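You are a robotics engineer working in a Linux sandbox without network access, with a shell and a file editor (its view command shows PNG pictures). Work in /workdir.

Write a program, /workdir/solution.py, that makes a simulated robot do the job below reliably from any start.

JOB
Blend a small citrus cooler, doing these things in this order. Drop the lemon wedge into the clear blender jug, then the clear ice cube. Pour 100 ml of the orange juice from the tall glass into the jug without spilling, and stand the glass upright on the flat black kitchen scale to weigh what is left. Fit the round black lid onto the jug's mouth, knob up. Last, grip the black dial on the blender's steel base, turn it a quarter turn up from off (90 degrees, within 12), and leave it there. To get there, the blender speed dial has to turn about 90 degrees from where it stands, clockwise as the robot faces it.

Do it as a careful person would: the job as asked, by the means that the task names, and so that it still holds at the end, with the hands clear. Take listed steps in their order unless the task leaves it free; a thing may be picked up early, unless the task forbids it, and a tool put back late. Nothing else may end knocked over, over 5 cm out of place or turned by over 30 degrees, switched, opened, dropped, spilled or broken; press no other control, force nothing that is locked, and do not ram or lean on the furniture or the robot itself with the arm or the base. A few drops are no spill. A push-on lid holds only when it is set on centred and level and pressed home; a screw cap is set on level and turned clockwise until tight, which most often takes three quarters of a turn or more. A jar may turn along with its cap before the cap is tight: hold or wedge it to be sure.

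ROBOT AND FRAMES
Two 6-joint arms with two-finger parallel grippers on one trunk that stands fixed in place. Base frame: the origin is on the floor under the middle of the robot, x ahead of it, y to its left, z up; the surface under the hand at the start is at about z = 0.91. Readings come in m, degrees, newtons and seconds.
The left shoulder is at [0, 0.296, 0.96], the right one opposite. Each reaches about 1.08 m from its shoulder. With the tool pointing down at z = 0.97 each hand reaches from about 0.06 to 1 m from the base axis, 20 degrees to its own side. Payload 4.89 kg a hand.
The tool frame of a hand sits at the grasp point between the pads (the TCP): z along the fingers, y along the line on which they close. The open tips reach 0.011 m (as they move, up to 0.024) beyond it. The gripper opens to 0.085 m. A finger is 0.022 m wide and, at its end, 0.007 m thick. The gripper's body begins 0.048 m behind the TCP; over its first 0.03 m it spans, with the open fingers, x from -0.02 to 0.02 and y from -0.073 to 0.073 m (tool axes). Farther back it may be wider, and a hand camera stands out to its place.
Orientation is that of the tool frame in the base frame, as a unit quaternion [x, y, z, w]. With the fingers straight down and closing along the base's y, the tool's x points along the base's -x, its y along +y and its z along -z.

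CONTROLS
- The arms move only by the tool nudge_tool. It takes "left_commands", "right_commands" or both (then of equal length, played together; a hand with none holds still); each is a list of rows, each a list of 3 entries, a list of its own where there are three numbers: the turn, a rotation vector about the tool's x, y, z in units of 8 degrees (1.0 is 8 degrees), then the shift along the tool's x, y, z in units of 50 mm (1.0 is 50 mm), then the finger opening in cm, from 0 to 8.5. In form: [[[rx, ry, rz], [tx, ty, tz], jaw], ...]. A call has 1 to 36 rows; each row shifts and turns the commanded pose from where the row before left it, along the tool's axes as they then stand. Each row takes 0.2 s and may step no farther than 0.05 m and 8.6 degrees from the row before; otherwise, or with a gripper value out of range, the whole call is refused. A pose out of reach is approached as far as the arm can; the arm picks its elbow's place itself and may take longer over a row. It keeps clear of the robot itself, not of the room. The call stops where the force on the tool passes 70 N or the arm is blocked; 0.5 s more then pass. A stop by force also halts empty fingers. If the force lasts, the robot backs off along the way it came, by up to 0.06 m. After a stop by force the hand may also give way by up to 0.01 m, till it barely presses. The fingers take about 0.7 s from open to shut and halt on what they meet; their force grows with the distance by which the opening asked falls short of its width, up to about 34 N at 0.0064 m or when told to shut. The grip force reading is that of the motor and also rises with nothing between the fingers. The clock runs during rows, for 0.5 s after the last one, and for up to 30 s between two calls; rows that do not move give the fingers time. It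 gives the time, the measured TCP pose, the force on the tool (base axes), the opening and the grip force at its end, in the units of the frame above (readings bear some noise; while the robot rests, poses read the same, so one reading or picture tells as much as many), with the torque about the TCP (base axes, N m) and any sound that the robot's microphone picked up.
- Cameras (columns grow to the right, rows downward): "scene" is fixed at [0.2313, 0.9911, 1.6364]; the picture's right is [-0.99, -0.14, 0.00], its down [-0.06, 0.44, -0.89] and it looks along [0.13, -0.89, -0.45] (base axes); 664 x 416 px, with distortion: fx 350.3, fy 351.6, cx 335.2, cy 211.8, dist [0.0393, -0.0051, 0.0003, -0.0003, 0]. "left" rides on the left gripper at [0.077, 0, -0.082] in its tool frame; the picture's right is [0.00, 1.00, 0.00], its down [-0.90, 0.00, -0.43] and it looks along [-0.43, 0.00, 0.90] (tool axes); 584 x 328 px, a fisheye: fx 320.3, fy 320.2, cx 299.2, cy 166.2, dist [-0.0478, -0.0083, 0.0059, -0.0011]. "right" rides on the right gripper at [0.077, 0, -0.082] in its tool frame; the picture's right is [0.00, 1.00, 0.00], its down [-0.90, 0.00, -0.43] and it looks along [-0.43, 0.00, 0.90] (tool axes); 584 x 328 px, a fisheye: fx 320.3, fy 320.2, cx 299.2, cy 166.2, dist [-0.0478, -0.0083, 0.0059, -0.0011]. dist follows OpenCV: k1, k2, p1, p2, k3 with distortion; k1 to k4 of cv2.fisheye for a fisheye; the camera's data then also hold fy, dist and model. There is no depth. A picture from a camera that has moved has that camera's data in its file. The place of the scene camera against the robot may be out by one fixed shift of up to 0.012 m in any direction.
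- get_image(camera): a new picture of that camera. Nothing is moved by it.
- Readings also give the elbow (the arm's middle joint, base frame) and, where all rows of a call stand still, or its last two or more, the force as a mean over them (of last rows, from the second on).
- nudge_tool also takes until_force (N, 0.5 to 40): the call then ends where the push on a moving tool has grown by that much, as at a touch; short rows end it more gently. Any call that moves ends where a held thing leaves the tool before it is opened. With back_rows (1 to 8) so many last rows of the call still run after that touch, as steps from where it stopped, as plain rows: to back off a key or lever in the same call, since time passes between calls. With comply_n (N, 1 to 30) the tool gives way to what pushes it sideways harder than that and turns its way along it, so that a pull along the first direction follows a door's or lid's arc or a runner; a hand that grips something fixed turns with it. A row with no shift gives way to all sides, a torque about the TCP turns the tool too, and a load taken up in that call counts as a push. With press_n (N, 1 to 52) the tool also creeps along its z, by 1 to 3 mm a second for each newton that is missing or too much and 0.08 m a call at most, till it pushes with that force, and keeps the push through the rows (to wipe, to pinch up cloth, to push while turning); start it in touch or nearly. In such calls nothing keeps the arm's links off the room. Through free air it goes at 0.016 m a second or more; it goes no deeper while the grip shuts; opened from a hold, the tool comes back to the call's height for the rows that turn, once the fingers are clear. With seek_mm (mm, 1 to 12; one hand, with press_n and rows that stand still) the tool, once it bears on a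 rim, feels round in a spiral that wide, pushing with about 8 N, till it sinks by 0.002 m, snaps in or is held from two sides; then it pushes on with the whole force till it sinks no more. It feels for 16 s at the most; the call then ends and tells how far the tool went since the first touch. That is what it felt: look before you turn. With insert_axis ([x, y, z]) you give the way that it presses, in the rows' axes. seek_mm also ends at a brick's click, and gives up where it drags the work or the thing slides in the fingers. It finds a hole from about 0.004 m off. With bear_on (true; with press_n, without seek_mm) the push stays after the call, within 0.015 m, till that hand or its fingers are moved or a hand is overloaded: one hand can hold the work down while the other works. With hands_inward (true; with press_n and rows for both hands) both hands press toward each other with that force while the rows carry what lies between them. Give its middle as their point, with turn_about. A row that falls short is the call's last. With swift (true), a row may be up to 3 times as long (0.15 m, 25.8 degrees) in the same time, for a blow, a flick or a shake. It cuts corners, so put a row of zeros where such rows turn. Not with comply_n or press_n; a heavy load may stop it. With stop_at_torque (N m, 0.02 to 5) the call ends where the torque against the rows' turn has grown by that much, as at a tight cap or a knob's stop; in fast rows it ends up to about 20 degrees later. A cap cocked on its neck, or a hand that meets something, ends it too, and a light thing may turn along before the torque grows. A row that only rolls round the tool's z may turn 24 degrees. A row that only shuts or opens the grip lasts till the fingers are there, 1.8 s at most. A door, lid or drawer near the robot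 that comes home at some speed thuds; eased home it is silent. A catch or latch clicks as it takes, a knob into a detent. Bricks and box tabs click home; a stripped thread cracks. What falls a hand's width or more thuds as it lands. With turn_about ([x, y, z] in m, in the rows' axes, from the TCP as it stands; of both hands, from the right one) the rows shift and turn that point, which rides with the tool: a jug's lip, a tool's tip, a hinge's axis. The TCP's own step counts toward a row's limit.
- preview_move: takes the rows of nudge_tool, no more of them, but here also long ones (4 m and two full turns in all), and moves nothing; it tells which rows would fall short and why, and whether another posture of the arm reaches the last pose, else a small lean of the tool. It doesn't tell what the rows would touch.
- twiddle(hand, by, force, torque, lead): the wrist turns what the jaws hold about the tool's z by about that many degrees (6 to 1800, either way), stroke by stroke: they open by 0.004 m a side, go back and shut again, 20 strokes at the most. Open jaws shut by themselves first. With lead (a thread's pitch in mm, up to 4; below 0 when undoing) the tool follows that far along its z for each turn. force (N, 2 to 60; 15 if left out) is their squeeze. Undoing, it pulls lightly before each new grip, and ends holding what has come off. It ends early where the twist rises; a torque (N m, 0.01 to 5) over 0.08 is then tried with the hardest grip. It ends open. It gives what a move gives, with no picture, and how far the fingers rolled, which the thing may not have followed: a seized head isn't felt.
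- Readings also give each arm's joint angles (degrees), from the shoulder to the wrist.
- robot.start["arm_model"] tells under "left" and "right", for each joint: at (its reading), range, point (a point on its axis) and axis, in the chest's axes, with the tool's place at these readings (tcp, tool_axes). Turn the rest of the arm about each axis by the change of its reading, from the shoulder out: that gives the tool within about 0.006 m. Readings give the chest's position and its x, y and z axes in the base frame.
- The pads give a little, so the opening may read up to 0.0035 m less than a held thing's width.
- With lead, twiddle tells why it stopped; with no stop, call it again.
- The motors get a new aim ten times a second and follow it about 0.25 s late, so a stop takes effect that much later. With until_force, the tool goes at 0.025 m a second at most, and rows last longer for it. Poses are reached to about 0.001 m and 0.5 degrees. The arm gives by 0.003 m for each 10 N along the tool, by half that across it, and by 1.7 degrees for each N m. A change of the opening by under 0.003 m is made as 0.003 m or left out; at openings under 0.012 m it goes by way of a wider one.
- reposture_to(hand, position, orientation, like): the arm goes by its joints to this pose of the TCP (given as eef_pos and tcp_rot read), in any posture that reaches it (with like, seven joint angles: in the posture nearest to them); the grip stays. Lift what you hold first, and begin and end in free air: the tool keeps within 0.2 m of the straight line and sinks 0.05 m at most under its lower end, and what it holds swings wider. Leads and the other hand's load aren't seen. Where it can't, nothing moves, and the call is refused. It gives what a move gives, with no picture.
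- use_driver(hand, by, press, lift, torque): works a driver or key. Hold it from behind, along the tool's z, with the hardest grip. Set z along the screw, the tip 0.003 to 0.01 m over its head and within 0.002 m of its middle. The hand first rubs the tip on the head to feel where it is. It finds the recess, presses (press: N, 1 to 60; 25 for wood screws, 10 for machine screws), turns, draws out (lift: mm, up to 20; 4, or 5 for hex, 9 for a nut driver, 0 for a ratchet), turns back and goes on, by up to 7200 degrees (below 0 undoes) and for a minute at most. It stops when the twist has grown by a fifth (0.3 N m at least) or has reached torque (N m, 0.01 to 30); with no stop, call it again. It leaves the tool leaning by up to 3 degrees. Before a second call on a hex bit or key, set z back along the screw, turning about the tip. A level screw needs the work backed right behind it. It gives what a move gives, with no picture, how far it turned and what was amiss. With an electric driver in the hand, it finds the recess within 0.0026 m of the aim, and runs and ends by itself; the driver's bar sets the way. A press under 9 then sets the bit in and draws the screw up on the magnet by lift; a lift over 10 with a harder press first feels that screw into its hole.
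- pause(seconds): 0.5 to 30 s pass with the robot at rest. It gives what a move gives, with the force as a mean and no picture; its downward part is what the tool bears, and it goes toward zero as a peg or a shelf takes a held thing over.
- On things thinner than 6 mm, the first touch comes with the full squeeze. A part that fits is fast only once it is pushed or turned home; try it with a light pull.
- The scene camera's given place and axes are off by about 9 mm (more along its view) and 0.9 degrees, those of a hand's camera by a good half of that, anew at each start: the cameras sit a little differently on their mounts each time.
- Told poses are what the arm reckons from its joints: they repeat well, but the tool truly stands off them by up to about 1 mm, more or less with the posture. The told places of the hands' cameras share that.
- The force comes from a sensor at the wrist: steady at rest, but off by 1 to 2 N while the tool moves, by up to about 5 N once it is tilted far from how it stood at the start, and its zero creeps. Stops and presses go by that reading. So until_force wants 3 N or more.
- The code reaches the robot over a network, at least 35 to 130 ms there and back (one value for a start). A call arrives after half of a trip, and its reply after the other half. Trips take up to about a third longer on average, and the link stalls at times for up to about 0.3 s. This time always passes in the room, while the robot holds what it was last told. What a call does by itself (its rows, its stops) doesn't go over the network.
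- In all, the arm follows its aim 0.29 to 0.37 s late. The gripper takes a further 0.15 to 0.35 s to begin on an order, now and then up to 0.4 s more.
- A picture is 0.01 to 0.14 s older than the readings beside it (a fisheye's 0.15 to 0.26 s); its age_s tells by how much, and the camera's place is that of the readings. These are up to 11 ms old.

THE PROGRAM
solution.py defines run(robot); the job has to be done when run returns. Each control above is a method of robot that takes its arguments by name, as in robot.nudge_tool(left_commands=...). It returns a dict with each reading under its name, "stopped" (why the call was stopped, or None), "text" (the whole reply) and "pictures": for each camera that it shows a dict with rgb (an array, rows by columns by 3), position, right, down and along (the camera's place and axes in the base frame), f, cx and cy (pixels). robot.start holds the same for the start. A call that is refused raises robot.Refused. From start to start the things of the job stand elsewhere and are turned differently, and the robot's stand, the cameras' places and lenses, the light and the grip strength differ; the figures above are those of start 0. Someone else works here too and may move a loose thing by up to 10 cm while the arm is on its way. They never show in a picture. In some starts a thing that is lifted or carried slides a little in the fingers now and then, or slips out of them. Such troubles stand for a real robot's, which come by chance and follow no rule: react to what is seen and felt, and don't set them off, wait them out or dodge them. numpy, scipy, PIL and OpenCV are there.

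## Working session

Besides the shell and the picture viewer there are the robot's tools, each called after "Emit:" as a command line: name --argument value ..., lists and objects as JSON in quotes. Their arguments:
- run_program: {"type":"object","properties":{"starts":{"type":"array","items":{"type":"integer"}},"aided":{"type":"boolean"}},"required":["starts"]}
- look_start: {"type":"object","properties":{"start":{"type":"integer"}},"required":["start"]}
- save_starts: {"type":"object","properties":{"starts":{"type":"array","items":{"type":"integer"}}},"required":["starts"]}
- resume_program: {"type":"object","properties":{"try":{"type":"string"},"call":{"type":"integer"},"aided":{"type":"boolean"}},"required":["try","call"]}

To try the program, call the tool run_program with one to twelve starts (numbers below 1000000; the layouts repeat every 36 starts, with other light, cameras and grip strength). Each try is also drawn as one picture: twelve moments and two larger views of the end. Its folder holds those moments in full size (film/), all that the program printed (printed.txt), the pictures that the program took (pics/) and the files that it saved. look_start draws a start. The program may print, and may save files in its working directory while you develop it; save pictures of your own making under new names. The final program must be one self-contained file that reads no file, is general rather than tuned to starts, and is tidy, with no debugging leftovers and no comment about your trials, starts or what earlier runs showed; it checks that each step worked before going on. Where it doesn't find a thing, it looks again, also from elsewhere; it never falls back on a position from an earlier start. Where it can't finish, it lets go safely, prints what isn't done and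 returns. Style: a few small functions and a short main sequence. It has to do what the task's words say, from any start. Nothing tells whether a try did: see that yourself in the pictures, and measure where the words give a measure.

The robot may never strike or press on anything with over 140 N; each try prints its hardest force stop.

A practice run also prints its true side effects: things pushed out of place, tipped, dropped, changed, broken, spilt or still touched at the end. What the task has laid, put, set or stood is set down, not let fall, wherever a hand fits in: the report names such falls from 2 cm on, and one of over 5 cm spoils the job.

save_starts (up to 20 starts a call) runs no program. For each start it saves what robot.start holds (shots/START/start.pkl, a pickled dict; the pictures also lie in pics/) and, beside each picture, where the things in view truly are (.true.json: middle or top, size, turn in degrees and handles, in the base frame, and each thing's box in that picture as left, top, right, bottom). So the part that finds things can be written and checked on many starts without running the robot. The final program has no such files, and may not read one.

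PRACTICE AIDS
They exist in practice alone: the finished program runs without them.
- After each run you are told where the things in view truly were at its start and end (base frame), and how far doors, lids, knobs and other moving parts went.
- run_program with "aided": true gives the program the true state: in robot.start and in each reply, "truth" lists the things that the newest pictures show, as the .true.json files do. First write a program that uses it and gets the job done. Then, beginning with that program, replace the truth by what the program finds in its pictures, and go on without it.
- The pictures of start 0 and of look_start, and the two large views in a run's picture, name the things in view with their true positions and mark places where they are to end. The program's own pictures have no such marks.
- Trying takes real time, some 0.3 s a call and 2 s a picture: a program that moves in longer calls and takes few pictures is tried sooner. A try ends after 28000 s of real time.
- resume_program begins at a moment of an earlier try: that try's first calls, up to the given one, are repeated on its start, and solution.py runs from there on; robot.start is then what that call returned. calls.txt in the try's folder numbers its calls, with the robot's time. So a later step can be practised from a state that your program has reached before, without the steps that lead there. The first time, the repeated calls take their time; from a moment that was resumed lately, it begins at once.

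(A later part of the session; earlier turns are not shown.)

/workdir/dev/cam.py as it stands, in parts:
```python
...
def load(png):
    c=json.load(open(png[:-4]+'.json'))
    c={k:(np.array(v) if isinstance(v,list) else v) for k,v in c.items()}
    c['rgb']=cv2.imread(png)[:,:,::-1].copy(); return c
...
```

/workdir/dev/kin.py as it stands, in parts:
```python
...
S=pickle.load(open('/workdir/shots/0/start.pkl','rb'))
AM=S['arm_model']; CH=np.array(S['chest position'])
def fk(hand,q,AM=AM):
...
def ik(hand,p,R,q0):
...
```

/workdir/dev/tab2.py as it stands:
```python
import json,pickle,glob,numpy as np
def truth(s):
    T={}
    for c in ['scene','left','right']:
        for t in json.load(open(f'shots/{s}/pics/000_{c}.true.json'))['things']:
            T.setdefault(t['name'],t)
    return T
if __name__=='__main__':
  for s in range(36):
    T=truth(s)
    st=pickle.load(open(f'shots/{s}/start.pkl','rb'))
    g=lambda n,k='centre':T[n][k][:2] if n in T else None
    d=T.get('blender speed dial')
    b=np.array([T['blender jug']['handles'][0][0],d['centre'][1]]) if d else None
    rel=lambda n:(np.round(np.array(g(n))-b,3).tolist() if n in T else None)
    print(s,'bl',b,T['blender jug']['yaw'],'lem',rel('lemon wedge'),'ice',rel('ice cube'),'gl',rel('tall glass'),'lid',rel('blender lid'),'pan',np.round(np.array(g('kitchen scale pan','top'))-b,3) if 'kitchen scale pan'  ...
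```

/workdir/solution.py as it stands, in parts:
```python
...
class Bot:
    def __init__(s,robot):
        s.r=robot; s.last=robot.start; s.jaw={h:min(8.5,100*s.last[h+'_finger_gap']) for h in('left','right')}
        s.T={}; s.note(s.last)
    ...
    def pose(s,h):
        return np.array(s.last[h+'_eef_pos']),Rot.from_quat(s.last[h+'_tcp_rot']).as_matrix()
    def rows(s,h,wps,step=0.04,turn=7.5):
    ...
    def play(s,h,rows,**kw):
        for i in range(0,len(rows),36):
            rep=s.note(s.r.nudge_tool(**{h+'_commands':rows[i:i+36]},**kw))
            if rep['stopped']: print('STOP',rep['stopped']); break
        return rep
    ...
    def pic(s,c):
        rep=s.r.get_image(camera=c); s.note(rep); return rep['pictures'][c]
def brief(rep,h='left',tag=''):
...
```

```bash
cd /workdir; mkdir -p src; cat > src/a_head.py <<'E'
"""Blend a citrus cooler: lemon, ice, 100 ml of juice, glass on the scale, lid, dial.

Things are found by fitting their outlines to the hand cameras' pictures. Moves are
checked against a simple model of the arms and of what stands on the counter.
Lengths are in metres and angles in degrees; places are in the base frame.
"""
from collections import namedtuple
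from itertools import product

import cv2
import numpy as np
from scipy.ndimage import map_coordinates
from scipy.optimize import least_squares
from scipy.spatial.transform import Rotation

COUNTER = 0.91
UP = np.array([0.0, 0.0, 1.0])

# Sizes of the things of the job; heights are above the floor.
JUG_RADIUS, JUG_TOP = 0.068, COUNTER + 0.355
DIAL_HEIGHT, DIAL_OUT, DIAL_SLOPE = COUNTER + 0.084, 0.081, 3.4
GLASS_RADIUS, GLASS_HEIGHT = 0.032, 0.15
LID_RADIUS, LID_TOP, LID_PLUG = 0.073, COUNTER + 0.025, 0.012
PAN_TOP, PAN_BEHIND = COUNTER + 0.018, 0.018
ICE_SIDE = 0.025

Pose = namedtuple("Pose", "p R")


class Trouble(Exception):
    """A step did not go as it should."""


def unit(v):
    return v / (np.linalg.norm(v, axis=-1, keepdims=True) + 1e-12)


def toward(heading):
    """The level direction with this heading."""
    a = np.radians(heading)
    return np.stack([np.cos(a), np.sin(a), 0 * a], -1)


def heading_of(v):
    return np.degrees(np.arctan2(v[1], v[0]))


def at(xy, z):
    return np.array([xy[0], xy[1], z])


def level_hand(heading, pitch=0.0, roll=0.0):
    """Tool axes for fingers that point along a heading, with the camera on top."""
    forward = Rotation.from_euler("ZYX", [heading, pitch, roll], degrees=True).as_matrix()
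    return forward @ np.array([[0.0, 0, 1], [0, -1, 0], [1, 0, 0]])


def hanging_hand(heading, lean=0.0):
    """Tool axes for fingers that point down and lean along a heading, the camera behind."""
    return level_hand(heading, 90 - lean, 180)


def backed(pose, distance):
    return Pose(pose.p - distance * pose.R[:, 2], pose.R)


def raised(pose, height):
    return Pose(pose.p + height * UP, pose.R)


def line(a, b, speed=0.2, spin=38.0, ease=False):
    """Poses from a to b, one for each row of 0.2 s."""
    turn = Rotation.from_matrix(a.R.T @ b.R).as_rotvec()
    seconds = max(np.linalg.norm(b.p - a.p) / speed, np.degrees(np.linalg.norm(turn)) / spin)
    count = int(np.ceil(5 * seconds * (1.5 if ease else 1))) + (2 if ease else 0)
    s = np.linspace(0, 1, max(count, 1) + 1)[1:]
    s = s * s * (3 - 2 * s) if ease else s
    turns = Rotation.from_rotvec(s[:, None] * turn).as_matrix()
    return [Pose(a.p + k * (b.p - a.p), a.R @ r) for k, r in zip(s, turns)]


def chain(poses, **pace):
    return [pose for a, b in zip(poses, poses[1:]) for pose in line(a, b, **pace)]
E
cat > src/b_arm.py <<'E'


# ---------------------------------------------------------------- arms

CAMERA = np.array([0.077, 0.0, -0.082])
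CAMERA_TILT = 25.5
OPEN = 0.085
NO_LOAD = np.zeros((0, 4))


def tip_reach(gap):
    """How far the finger tips stand beyond the TCP at this opening."""
    return 0.024 - 0.013 * (gap / OPEN) ** 2.5


def hand_balls(gap):
    """Balls (x, y, z, radius) in tool axes that cover the gripper and its camera."""
    tip, half = tip_reach(gap), gap / 2
    finger = [(x, half + 0.005, tip - z, 0.007) for x in (-0.006, 0.006) for z in (0.006, 0.018, 0.03)]
    finger += [(0, half + 0.012, tip - 0.046, 0.017), (0, 0.035 + 0.23 * gap, -0.058, 0.021),
               (0, 0.043, -0.082, 0.023)]
    body = [(0, 0, -0.08, 0.032), (0, 0, -0.115, 0.043), (0, 0, -0.155, 0.045), (0, 0, -0.2, 0.045),
            (0, 0, -0.25, 0.052), (0.082, 0, -0.092, 0.032), (0.055, 0, -0.125, 0.025)]
    return np.array(finger + [(x, -y, z, r) for x, y, z, r in finger] + body)


def block(xy, radius, top, half=(0.0, 0.0), bottom=0.0):
    """An upright obstacle: a rectangle of these half sides, grown by the radius."""
    return [xy[0], xy[1], half[0], half[1], radius, bottom, top]


def distance_to(blocks, points):
    """The distance from each point to the nearest block; below zero inside one."""
    b, p = np.array(blocks), points[..., None, :]
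    side = np.linalg.norm(np.maximum(np.abs(p[..., :2] - b[:, :2]) - b[:, 2:4], 0), axis=-1) - b[:, 4]
    over = np.maximum(p[..., 2] - b[:, 6], b[:, 5] - p[..., 2])
    outside = np.hypot(np.maximum(side, 0), np.maximum(over, 0))
    return (outside + np.minimum(np.maximum(side, over), 0)).min(-1)


class Arm:
    """One arm with its gripper and camera."""

    def __init__(self, robot, name):
        self.robot, self.name = robot, name
        self.side = 1 if name == "left" else -1
        self.reply = robot.start
        self.shoulder = np.add(robot.start["chest position"], robot.start["arm_model"][name]["point"][0])
        self.opening = OPEN
        self.load = NO_LOAD
        self.flipped = False  # the wrist's posture for a level hand
        self.mount = np.zeros(6)
        self.other = None

    @property
    def pose(self):
        axes = Rotation.from_quat(self.reply[self.name + "_tcp_rot"]).as_matrix()
        return Pose(np.array(self.reply[self.name + "_eef_pos"]), axes)

    @property
    def gap(self):
        return self.reply[self.name + "_finger_gap"]

    @property
    def home(self):
        """A pose in front of the counter that overlooks it and leaves room for the other arm."""
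        if self.flipped:
            return Pose(np.array([0.33, -0.17, 1.25]), level_hand(0))
        if self.side > 0:
            return Pose(np.array([0.32, 0.36, 1.34]), hanging_hand(-25, 12))
        return Pose(np.array([0.29, -0.15, 1.34]), hanging_hand(10, 12))

    def heading_to(self, place):
        """The heading of the arm's plane when the hand is over this place."""
        d = place[:2] - self.shoulder[:2]
        return heading_of(d) + self.side * np.degrees(np.arcsin(min(0.134 / np.linalg.norm(d), 1)))

    def skeleton(self, p, R):
        """Elbow and wrist joints for these tool poses, and whether the joints can take them."""
        z = R[:, :, 2]
        wrist3 = p - 0.242 * z
        d = wrist3 - self.shoulder
        span = np.hypot(d[:, 0], d[:, 1])
        plane = np.degrees(np.arctan2(d[:, 1], d[:, 0]) + self.side * np.arcsin(np.minimum(0.134 / span, 1)))
        across = toward(plane + 90)
        link = unit(np.cross(z, across)) * (-1 if self.flipped else 1)
        wrist2 = wrist3 - 0.1 * link
        wrist1 = wrist2 + 0.127 * self.side * across
        out, high = ((wrist1 - self.shoulder) * toward(plane)).sum(1), wrist1[:, 2] - self.shoulder[2]
        reach = np.hypot(out, high)
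        rise = np.arctan2(high, out) + np.arccos(np.clip((0.425**2 + reach**2 - 0.392**2) / (0.85 * reach), -1, 1))
        elbow = self.shoulder + 0.425 * (np.cos(rise)[:, None] * toward(plane) + np.sin(rise)[:, None] * UP)
        unwound = (R[:, :, 0] * link).sum(1) < np.cos(np.radians(18))
        able = (span > 0.17) & (reach < 0.8) & (reach > 0.17) & unwound & (np.abs((z * across).sum(1)) < 0.96)
        return elbow, wrist1, wrist2, wrist3, able

    def balls(self, poses, gap):
        """Centres and radii of balls that cover the arm at each pose, and which poses it can take."""
        p, R = np.array([q.p for q in poses]), np.array([q.R for q in poses])
        elbow, wrist1, wrist2, wrist3, able = self.skeleton(p, R)
        hand = np.vstack([hand_balls(gap), self.load])
        links = [a + s * (b - a) for a, b, steps in [(elbow, wrist1, np.linspace(0, 1, 8)),
                                                     (wrist1, wrist2, (-0.1, 0.5, 1)),
                                                     (wrist2, wrist3, (-0.12, 0.5))] for s in steps]
        centres = np.concatenate([p[:, None] + hand[:, :3] @ R.transpose(0, 2, 1), np.stack(links, 1)], 1)
        return centres, np.r_[hand[:, 3], np.full(len(links), 0.052)], able

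    def clearance(self, poses, blocks, gap=None):
        """The free room round the arm at each pose; -1 where it cannot take the pose."""
        centres, radii, able = self.balls(poses, self.gap if gap is None else gap)
        others, sizes, _ = self.other.balls([self.other.pose], OPEN)
        big = sizes > 0.015
        apart = (np.linalg.norm(centres[:, :, None] - others[0, big], axis=-1) - sizes[big]).min(-1) - 0.02
        room = np.minimum(distance_to(blocks, centres), apart) - radii
        return np.where(able, room.min(1), -1.0)

    def follow(self, poses, **options):
        """Play the poses as rows; gives the reason if the robot stopped on the way."""
        for first in range(0, len(poses), 36):
            rows, last = [], self.pose
            for pose in poses[first:first + 36]:
                turn = Rotation.from_matrix(last.R.T @ pose.R).as_rotvec(degrees=True)
                shift = last.R.T @ (pose.p - last.p)
                rows.append([(turn / 8).tolist(), (shift / 0.05).tolist(), 100 * self.opening])
                last = pose
            self.reply = self.robot.nudge_tool(**{self.name + "_commands": rows}, **options)
            if self.reply["stopped"]:
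                return self.reply["stopped"]
        return None

    def move(self, poses):
        """Play the poses and make sure that the hand got to the last one."""
        stopped = self.follow(poses)
        if stopped or np.linalg.norm(self.pose.p - poses[-1].p) > 0.008:
            raise Trouble(f"the {self.name} hand did not get where it was sent ({stopped})")

    def go(self, goal, **pace):
        self.move(line(self.pose, goal, **pace))

    def feel(self, goal, force):
        """Creep toward the goal; tells whether the hand met something first."""
        return bool(self.follow(line(self.pose, goal), until_force=force))

    def jaws(self, opening):
        self.opening = opening
        self.reply = self.robot.nudge_tool(**{self.name + "_commands": [[[0, 0, 0], [0, 0, 0], 100 * opening]]})

    def routes(self, goal):
        """Ways to the goal, the quickest first: straight, or by places above and in front."""
        start = self.pose
        ways = [[start, goal]]
        for height, back in product((1.05, 1.14, 1.24, 1.36, 1.42), (0.0, 0.08, 0.16)):
            first, last = (at(end.p - [back, 0, 0], max(end.p[2], height)) for end in (start, goal))
            for axes in (start.R, goal.R, self.home.R):
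                ways += [[start, Pose(via, axes), goal] for via in (first, (first + last) / 2, last)]
                ways.append([start, Pose(first, axes), Pose(last, goal.R), goal])
                ways.append([start, Pose(first, start.R), Pose(last, axes), goal])
            ways.append([start, Pose(first, start.R), self.home, Pose(last, goal.R), goal])
        return sorted(ways, key=lambda way: sum(
            np.linalg.norm(b.p - a.p) + 0.1 * np.linalg.norm(b.R - a.R) + 0.02 for a, b in zip(way, way[1:])))

    def travel(self, goal, blocks, **pace):
        """Go to the goal by the quickest route that keeps clear of the blocks."""
        gap = max(self.gap, self.opening)
        ends = self.clearance([self.pose, goal], blocks, gap)
        for way in self.routes(goal):
            poses = chain(way, speed=0.1)
            points = np.array([pose.p for pose in poses])
            near = [room + 0.25 * np.linalg.norm(points - end.p, axis=1) for room, end in zip(ends, (way[0], goal))]
            if np.all(self.clearance(poses, blocks, gap) > np.minimum(np.minimum(*near), 0.03) - 0.004):
                return self.move(chain(way, **pace))
        raise Trouble(f"there is no clear way for the {self.name} hand")

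    def flip(self):
        """Change the wrist over to the posture that holds the hand level."""
        self.flipped = True
        axes = Rotation.from_matrix(self.home.R).as_quat().tolist()
        self.reply = self.robot.reposture_to(hand=self.name, position=self.home.p.tolist(), orientation=axes,
                                             like=[45, -20, 0, 115, 0, -135, 0])

    def look(self):
        picture = self.robot.get_image(camera=self.name)["pictures"][self.name]
        return View(picture, self.pose, self.mount)


def viewpoint(target, heading, pitch, distance):
    """The pose of a hanging hand whose camera looks at the target from this side and distance."""
    axes = hanging_hand(heading, 90 - CAMERA_TILT - pitch)
    return Pose(target - distance * level_hand(heading, pitch)[:, 2] - axes @ CAMERA, axes)
E
cat > src/c_view.py <<'E'


# ---------------------------------------------------------------- pictures

class View:
    """A picture from a hand's fisheye camera, corrected for how the camera sits on its mount."""

    def __init__(self, picture, pose, mount):
        self.picture, self.pose = picture, pose
        self.rgb = np.asarray(picture["rgb"], np.float32)
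        self.shade = cv2.GaussianBlur(np.log(self.rgb.mean(2) + 12), (0, 0), 0.7)
        self.focal = np.array([picture["f"], picture["fy"]])
        self.middle = np.array([picture["cx"], picture["cy"]])
        self.dist = np.asarray(picture["dist"], float)
        self.remount(mount)

    def remount(self, mount):
        """Shift and turn the camera from its place on the hand; both in tool axes."""
        tilt = Rotation.from_euler("y", -CAMERA_TILT, degrees=True).as_matrix()
        axes = Rotation.from_rotvec(mount[3:]).as_matrix() @ tilt @ np.array([[0.0, -1, 0], [1, 0, 0], [0, 0, 1]])
        self.eye, self.axes = self.pose.p + self.pose.R @ (CAMERA + mount[:3]), self.pose.R @ axes
        return self

    def pixels(self, points):
        q = (points - self.eye) @ self.axes
        r = np.hypot(q[..., 0], q[..., 1]) + 1e-12
        angle = np.minimum(np.arctan2(r, q[..., 2]), 1.3)
        bent = angle * np.polyval([*self.dist[::-1], 1], angle**2)
        return self.middle + self.focal * q[..., :2] * (bent / r)[..., None]

    def ground(self, pixels, z):
        """Where the rays through these pixels meet the level plane at height z."""
        d = (np.asarray(pixels, float) - self.middle) / self.focal
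        bent = angle = np.linalg.norm(d, axis=-1, keepdims=True)
        for _ in range(6):
            angle = bent / np.polyval([*self.dist[::-1], 1], angle**2)
        ray = np.concatenate([unit(d) * np.sin(angle), np.cos(angle)], -1) @ self.axes.T
        return self.eye + ray * (z - self.eye[2]) / np.minimum(ray[..., 2:], -1e-3)
E
cat > dev/g1.py <<'E'


import pickle, time
class Dev:
    def __init__(s, robot):
        s.r=robot; s.start=robot.start; s.Refused=robot.Refused; s.T={}; s.log=[]; s.tag='start'; s.last=robot.start; s.note(robot.start)
    def note(s,rep):
        if 'left_eef_pos' in rep: s.last=rep
        for t in rep.get('truth') or []: s.T[t['name']]=t
        for cam,pic in (rep.get('pictures') or {}).items():
            if cam=='scene': continue
            s.log.append(dict(tag=s.tag,hand=cam,pic=dict(pic,rgb=np.asarray(pic['rgb'],np.uint8)),p=s.last[cam+'_eef_pos'],q=s.last[cam+'_tcp_rot'],gap=s.last[cam+'_finger_gap'],t=s.last['t'],truth=dict(s.T)))
        return rep
    def __getattr__(s,n):
        def call(**k):
            rep=s.note(getattr(s.r,n)(**k))
            extra=[l for l in rep['text'].split('\n') if l and not l.startswith(('left_','right_','chest','t:','left joints','right joints','taken'))]
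            if extra: print('   >',rep.get('t'),[e[:110] for e in extra])
            return rep
        return call
    def save(s):
        with open('log.pkl','wb') as f: pickle.dump(s.log,f)
E
cat > dev/g2.py <<'E'

def blocks_of(T,skip=()):
    B=np.array(T['blender speed dial']['pivot'][:2])+[0.081,0]
    b=[block(B,0.087,1.06),block(B,0.07,1.268),block(B+[-0.095,0],0.018,1.013,bottom=0.975),block(B+[-0.08,0],0.004,1.03,(0,0.033),0.958),
       block(B+[0,-0.08],0.012,1.25,(0,0.03),1.115),block(B+[0.118,0.418],0.09,1.13),block(B+[0.118,0.31],0.025,1.11),block(B+[0.02,0.36],0.02,0.96),
       block(B+[-0.15,0.515],0.045,0.99,(0,0.015)),block(B+[0.25,-1.0],0,3,(0.497,0.5)),block(B+[0.88,0],0,3,(0.5,2)),block([-0.11,0],0.04,1.5),block([-0.06,0],0.1,1.62,bottom=1.48),
       block(B+[-0.022,-0.32],0,0.93,(0.11,0.085))]
    if 'glass' not in skip: b.append(block(T['tall glass']['centre'],0.033,1.06))
    if 'lid' not in skip: b+=[block(T['blender lid']['centre'],0.074,0.935),block(T['blender lid']['centre'],0.026,0.95)]
    if 'ice' not in skip: b.append(block(T['ice cube']['centre'],0.016,0.935))
    return B,b
def plan_pinch(arms,xy,headings,opening,blocks):
    best=(-9,)
    for arm in arms:
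        opts=[]
        for h,dh,lean in product(headings,(0,-12,12),(0,-12,12,-24,24,32)):
            R=hanging_hand(h+dh,lean)
            low=(tip_reach(0.026)*np.cos(np.radians(lean))+0.011*abs(np.sin(np.radians(lean))))
            g=Pose(at(xy,COUNTER+0.012)-0.012*R[:,2],R); g=raised(g,COUNTER+0.002+low-g.p[2])
            opts.append((g,0.0002*abs(lean)+0.0005*abs(dh)+0.00002*abs((h+dh-arm.heading_to(xy)+180)%360-180)))
        c=arm.clearance([backed(g,d) for g,_ in opts for d in (0,0.025,0.05,0.075,0.1)],blocks,opening).reshape(len(opts),-1).min(1)
        sc=np.minimum(c,0.025)-[o[1] for o in opts]-0.01*np.linalg.norm(xy[:2]-arm.shoulder[:2])
        k=sc.argmax()
        if sc[k]>best[0]: best=(sc[k],arm,opts[k][0],c[k])
    return best[1:]
def close_views(arm,P,blocks,n=2):
    opts=[(h,pt,d) for h in range(-90,61,15) for pt in (45,58,72) for d in (0.2,0.25,0.32)]
    poses=[viewpoint(P,*o) for o in opts]
    c=arm.clearance(poses,blocks,OPEN)
    eyes=np.array([q.p+q.R@CAMERA for q in poses]); sight=distance_to(blocks,P+(eyes-P)[:,None]*np.linspace(0.12,1,12)[:,None]).min(1)
    cost=np.array([abs(h+20)/300+abs(pt-55)/100+d*3 for h,pt,d in opts])+9*(c<0.02)+3*(sight<0.018)
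    out=[]
    for k in range(n):
        i=cost.argmin(); out.append(poses[i]); print('   view',opts[i],round(cost[i],2)); cost=cost+np.array([0.6*(abs(o[0]-opts[i][0])<40) for o in opts])
    return out
def drop(dev,arm,B,blocks):
    h=arm.heading_to(B)
    poses=[Pose(at(B,JUG_TOP+0.035),hanging_hand(h,l)) for l in (15,30,45)]
    arm.load=np.array([[0,0,0.012,0.036]])
    g=next(q for q in poses if arm.clearance([raised(q,0.07)],blocks)[0]>0)
    arm.travel(raised(g,0.05),blocks); arm.go(g)
    print('   over the jug',arm.gap); dev.tag='held'; arm.look()
    arm.jaws(0.055); arm.load=NO_LOAD; arm.go(raised(g,0.05))
    arm.opening=OPEN
    arm.travel(viewpoint(at(B,JUG_TOP),h,62,0.2),blocks); dev.tag='jug'; arm.look()
    arm.travel(arm.home,blocks)
def gather(dev):
    L,Rr=Arm(dev,'left'),Arm(dev,'right'); L.other,Rr.other=Rr,L
    T=dev.T
    dev.tag='home'
    for a in (Rr,L): a.go(a.home)
    for a in (Rr,L): a.look()
    B,bl=blocks_of(T)
    dev.tag='search'
    for a,dy,h in [(L,0.27,-10),(L,0.16,-40),(L,0.04,-15),(Rr,-0.06,0),(Rr,-0.18,-15)]:
        if a is Rr and dy==-0.06: L.travel(L.home,bl)
        for pt,d in [(50,0.33),(58,0.33),(65,0.36),(70,0.42)]:
            g=viewpoint(at(B+[-0.12,dy],COUNTER),h,pt,d)
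            if a.clearance([g],bl)[0]>0.02: a.travel(g,bl); a.look(); print('search',dy,h,pt,d); break
        else: print('no view',dy,h)
    Rr.travel(Rr.home,bl)
    for name,key in (('lemon wedge','lemon'),('ice cube','ice')):
      for attempt in range(2):
        def heads():
            t=T[name]
            if key=='ice': return [t['yaw']+90*k for k in range(4)]
            c=np.array(t['corners']); i,j=np.unravel_index(np.linalg.norm(c[:,None]-c,axis=-1).argmax(),(len(c),len(c)))
            return [heading_of(c[i]-c[j])+180*k for k in range(2)]
        B,bl=blocks_of(T,(key,)); P=np.array(T[name]['centre'])
        arm,g,c=plan_pinch((L,Rr),P,heads(),0.055,bl)
        dev.tag='close_'+key
        for v in close_views(arm,P,bl): arm.travel(v,bl); arm.look()
        if np.linalg.norm(P-T[name]['centre'])>0.002: print('MOVED',name,P,T[name]['centre'],dev.last['t'])
        P=np.array(T[name]['centre']); B,bl=blocks_of(T,(key,))
        arm,g,c=plan_pinch((arm,),P,heads(),0.055,bl)
        print(name,arm.name,'clear',round(c,3),g.p.round(3),g.R[:,2].round(2),g.R[:,0].round(2),dev.last['t'])
        arm.opening=0.055; arm.travel(backed(g,0.09),bl); dev.tag='hover_'+key; arm.look()
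        if np.linalg.norm(P-T[name]['centre'])>0.002: print('MOVED',name,P,T[name]['centre'],dev.last['t']); arm.opening=OPEN; arm.travel(arm.home,bl); continue
        arm.go(backed(g,0.035)); hit=arm.feel(g,5); arm.jaws(0); print('   hit',hit,'gap',arm.gap,arm.pose.p,arm.reply[arm.name+'_wrist_force'])
        try:
            arm.go(backed(g,0.09)); print('   lifted',arm.gap)
            if arm.gap<0.01: raise Trouble('empty')
            drop(dev,arm,B,bl); print('   after',T[name]['centre'],dev.last['t']); break
        except Trouble as e:
            print('TROUBLE',e); arm.look(); arm.load=NO_LOAD; arm.jaws(OPEN); arm.travel(arm.home,bl); arm.look()
    B,bl=blocks_of(T,('ice',))
    dev.tag='home2'
    for a in (Rr,L): a.look()
    # glass, not gripped
    Rr.flip(); G=np.array(T['tall glass']['centre']); _,bg=blocks_of(T,('ice','glass'))
    hs=np.arange(-30,51,10); gs=[Pose(at(G,0.98),level_hand(h)) for h in hs]
    c=np.array([Rr.clearance([backed(g,d) for d in (0,0.03,0.06,0.09)],bg,OPEN).min() for g in gs]); k=(np.minimum(c,0.03)-0.0001*abs(hs)).argmax(); g=gs[k]
    print('glass',hs[k],c.round(3))
    dev.tag='glass'
    try:
        Rr.travel(raised(backed(g,0.09),0.04),bl); Rr.look()
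        if np.linalg.norm(G-T['tall glass']['centre'])>0.002: raise Trouble('MOVED glass')
        Rr.go(backed(g,0.09)); Rr.look()
        if np.linalg.norm(G-T['tall glass']['centre'])>0.002: raise Trouble('MOVED glass')
        Rr.go(g,speed=0.1); Rr.look(); Rr.go(backed(g,0.09))
    except Trouble as e: print('TROUBLE',e,T['tall glass']); B,bl=blocks_of(T,('ice',))
    Rr.travel(Rr.home,bl)
    # lid
    _,bn=blocks_of(T,('ice','lid')); h=L.heading_to(B)
    dev.tag='jug'; L.travel(viewpoint(at(B,JUG_TOP),h,55,0.21),bl); L.look()
    for attempt in range(2):
        P=np.array(T['blender lid']['centre'])
        opts=[(hh,Pose(at(P,0.9565),hanging_hand(hh,15))) for hh in range(-90,31,15)]
        c=np.array([L.clearance([backed(g,d) for d in (0,0.04,0.08,0.12)],bn,0.075).min() for _,g in opts]); k=(np.minimum(c,0.03)-0.0001*abs(np.array([o[0] for o in opts])-h)).argmax(); g=opts[k][1]
        print('lid',opts[k][0],c.round(3))
        dev.tag='lid'; L.travel(viewpoint(at(P,0.93),opts[k][0],55,0.24),bl); L.look()
        if np.linalg.norm(P-T['blender lid']['centre'])<0.002: break
        print('MOVED lid',P,T['blender lid']['centre']); B,bl=blocks_of(T,('ice',))
    L.opening=0.075; L.travel(backed(g,0.04),bn); L.look(); L.feel(g,5); L.jaws(0); print('   gap',L.gap)
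    c0=g.R.T@(at(P,0.925)-g.p); L.load=np.array([[*(c0+g.R.T@toward(a)*0.055),0.022] for a in range(0,360,30)])
    L.go(raised(g,0.08)); dev.tag='lid_held'; L.look()
    s=Pose(at(B,g.p[2]+JUG_TOP-LID_PLUG-COUNTER),hanging_hand(h,15))
    L.travel(raised(s,0.04),bn); L.look(); L.go(raised(s,0.02)); print('   touch',L.feel(raised(s,-0.01),12),L.pose.p-s.p)
    L.jaws(0.075); L.load=NO_LOAD; L.go(backed(s,0.04)); L.opening=OPEN; bn.append(block(B,0.075,1.293)); L.travel(L.home,bn)
    dev.tag='lid_on'; L.look()
    Rr.travel(Pose(at(B-0.19*toward(25)[:2],1.22),level_hand(25)),bn); Rr.look(); print('   lid',T['blender lid'])
    D=Pose(at(B-[0.1,0],0.995),level_hand(0,DIAL_SLOPE))
    dev.tag='dial'; Rr.travel(backed(D,0.08),bn); Rr.look(); print('end',dev.last['t'])
def run(robot):
    dev=Dev(robot)
    try: gather(dev)
    except Trouble as e: print('TROUBLE',e)
    finally: dev.save()
E
cat src/a_head.py src/b_arm.py src/c_view.py dev/g1.py dev/g2.py > solution.py
cat > dev/mock.py <<'E'
"kinematic stand-in for the robot: checks limits with the real arm model, no pictures"
import sys,pickle,numpy as np; sys.path.insert(0,'/workdir/dev')
from scipy.spatial.transform import Rotation as Rot
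from kin import fk,ik,AM
from tab2 import truth
class Refused(Exception): pass
class Mock:
    Refused=Refused
    def __init__(s,n,check=True):
        s.start=pickle.load(open(f'/workdir/shots/{n}/start.pkl','rb')); s.T=truth(n); s.start['truth']=list(s.T.values()); s.st={k:v for k,v in s.start.items() if k!='pictures'}; s.st['text']=''; s.check=check; s.warn=set(); s.hold={}
    def nudge_tool(s,**k):
        s.st=dict(s.st)
        for h in('left','right'):
            rows=k.get(h+'_commands')
            if not rows: continue
            assert len(rows)<=36
            p=np.array(s.st[h+'_eef_pos']);R=Rot.from_quat(s.st[h+'_tcp_rot']).as_matrix(); q=np.array(s.st[h+'_joint angles'],float)
            for r,t,j in rows:
                assert np.linalg.norm(r)*8<=8.6 and np.linalg.norm(t)<=1 and 0<=j<=8.5+1e-9,(r,t,j)
                p=p+R@np.array(t)*.05; R=R@Rot.from_rotvec(np.radians(np.array(r)*8)).as_matrix()
                s.st['t']+=0.2 if 'until_force' not in k else max(0.2,np.linalg.norm(t)*2)
                if s.check:
                    q0=q.copy(); q0[3]=max(q0[3],8); q,e=ik(h,p,R,q0); rg=np.array(AM[h]['range'])
                    if e>0.02 or np.any(q<rg[:,0]-.5) or np.any(q>rg[:,1]+.5): print('  LIMIT',h,p.round(3),q.round(),round(e,3))
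            s.st[h+'_eef_pos']=p.tolist(); s.st[h+'_tcp_rot']=Rot.from_matrix(R).as_quat().tolist(); s.st[h+'_joint angles']=q.tolist()
            if j>0: s.hold[h]=None
            elif not s.hold.get(h): s.hold[h]=0.03 if p[2]<0.948 else 0.0515 if p[2]<0.97 else 0.0336 if abs(p[1]-s.T['blender speed dial']['centre'][1])<0.01 else 0.0624
            s.st[h+'_finger_gap']=s.hold[h] or j/100
        s.st['t']+=0.6
        return s.st
    def reposture_to(s,hand,position,orientation,like):
        s.st=dict(s.st); q,e=ik(hand,np.array(position),Rot.from_quat(orientation).as_matrix(),like); s.st['t']+=5
        s.st.update({hand+'_eef_pos':position,hand+'_tcp_rot':orientation,hand+'_joint angles':q.tolist()}); return s.st
    def get_image(s,camera): return dict(text='',pictures={camera:s.start['pictures'][camera]})
    def pause(s,seconds): s.st['t']+=seconds; return s.st
E
cat > dev/t1.py <<'E'
import sys,os,time; sys.path[:0]=['/workdir','/workdir/dev']
from mock import *
import solution
solution.Dev.save=lambda s:None
for n in map(int,sys.argv[1:]):
    t=time.time(); print('==',n); solution.run(Mock(n)); print('cpu',time.time()-t)
E
python3 dev/t1.py 13 9 19
```

```text
== 13
search 0.27 -10 50 0.33
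search 0.16 -40 50 0.33
search 0.04 -15 50 0.33
search -0.06 0 50 0.33
search -0.18 -15 50 0.33
   view (15, 45, 0.32) 4.18
   view (15, 45, 0.32) 4.78
lemon wedge right clear -0.007 [ 0.604 -0.017  0.937] [ 0.01  0.21 -0.98] [-0.04 -0.98 -0.21] 19.199999999999978
TROUBLE there is no clear way for the right hand
cpu 1.013042688369751
== 9
search 0.27 -10 50 0.33
search 0.16 -40 50 0.33
search 0.04 -15 50 0.33
search -0.06 0 50 0.33
search -0.18 -15 50 0.33
   view (15, 45, 0.2) 0.82
   view (60, 58, 0.2) 0.9
lemon wedge right clear 0.027 [ 0.617 -0.141  0.938] [ 0.33  0.23 -0.91] [-0.75 -0.52 -0.41] 20.99999999999997
   hit False gap 0.03 [ 0.61698203 -0.14077101  0.93778464] [0.0, 0.0, 0.0]
   lifted 0.03
   over the jug 0.03
  LIMIT right [0.591 0.015 1.36 ] [28. 41.  0.  0. 51. 90. -0.] 0.012
  LIMIT right [0.588 0.014 1.363] [28. 41.  0.  0. 48. 89. -0.] 0.106
TROUBLE there is no clear way for the right hand
  LIMIT right [0.588 0.014 1.363] [28. 41.  0.  0. 48. 89. -0.] 0.106
TROUBLE there is no clear way for the right hand
cpu 1.8771493434906006
== 19
search 0.27 -10 50 0.33
search 0.16 -40 50 0.33
search 0.04 -15 50 0.33
search -0.06 0 50 0.33
search -0.18 -15 50 0.33
   view (-15, 58, 0.2) 0.65
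   view (30, 58, 0.2) 0.8
lemon wedge right clear 0.028 [0.436 0.034 0.935] [ 0.  0. -1.] [-0.91 -0.42 -0.  ] 20.399999999999974
   hit False gap 0.03 [0.436      0.034      0.93532729] [0.0, 0.0, 0.0]
   lifted 0.03
   over the jug 0.03
  LIMIT right [0.591 0.065 1.36 ] [31. 42.  0.  0. 55. 89. -0.] 0.08
  LIMIT right [0.589 0.063 1.363] [31. 42.  0.  0. 52. 89. -1.] 0.174
TROUBLE there is no clear way for the right hand
  LIMIT right [0.589 0.063 1.363] [31. 42.  0.  0. 52. 89. -1.] 0.174
TROUBLE there is no clear way for the right hand
cpu 1.7932395935058594
```

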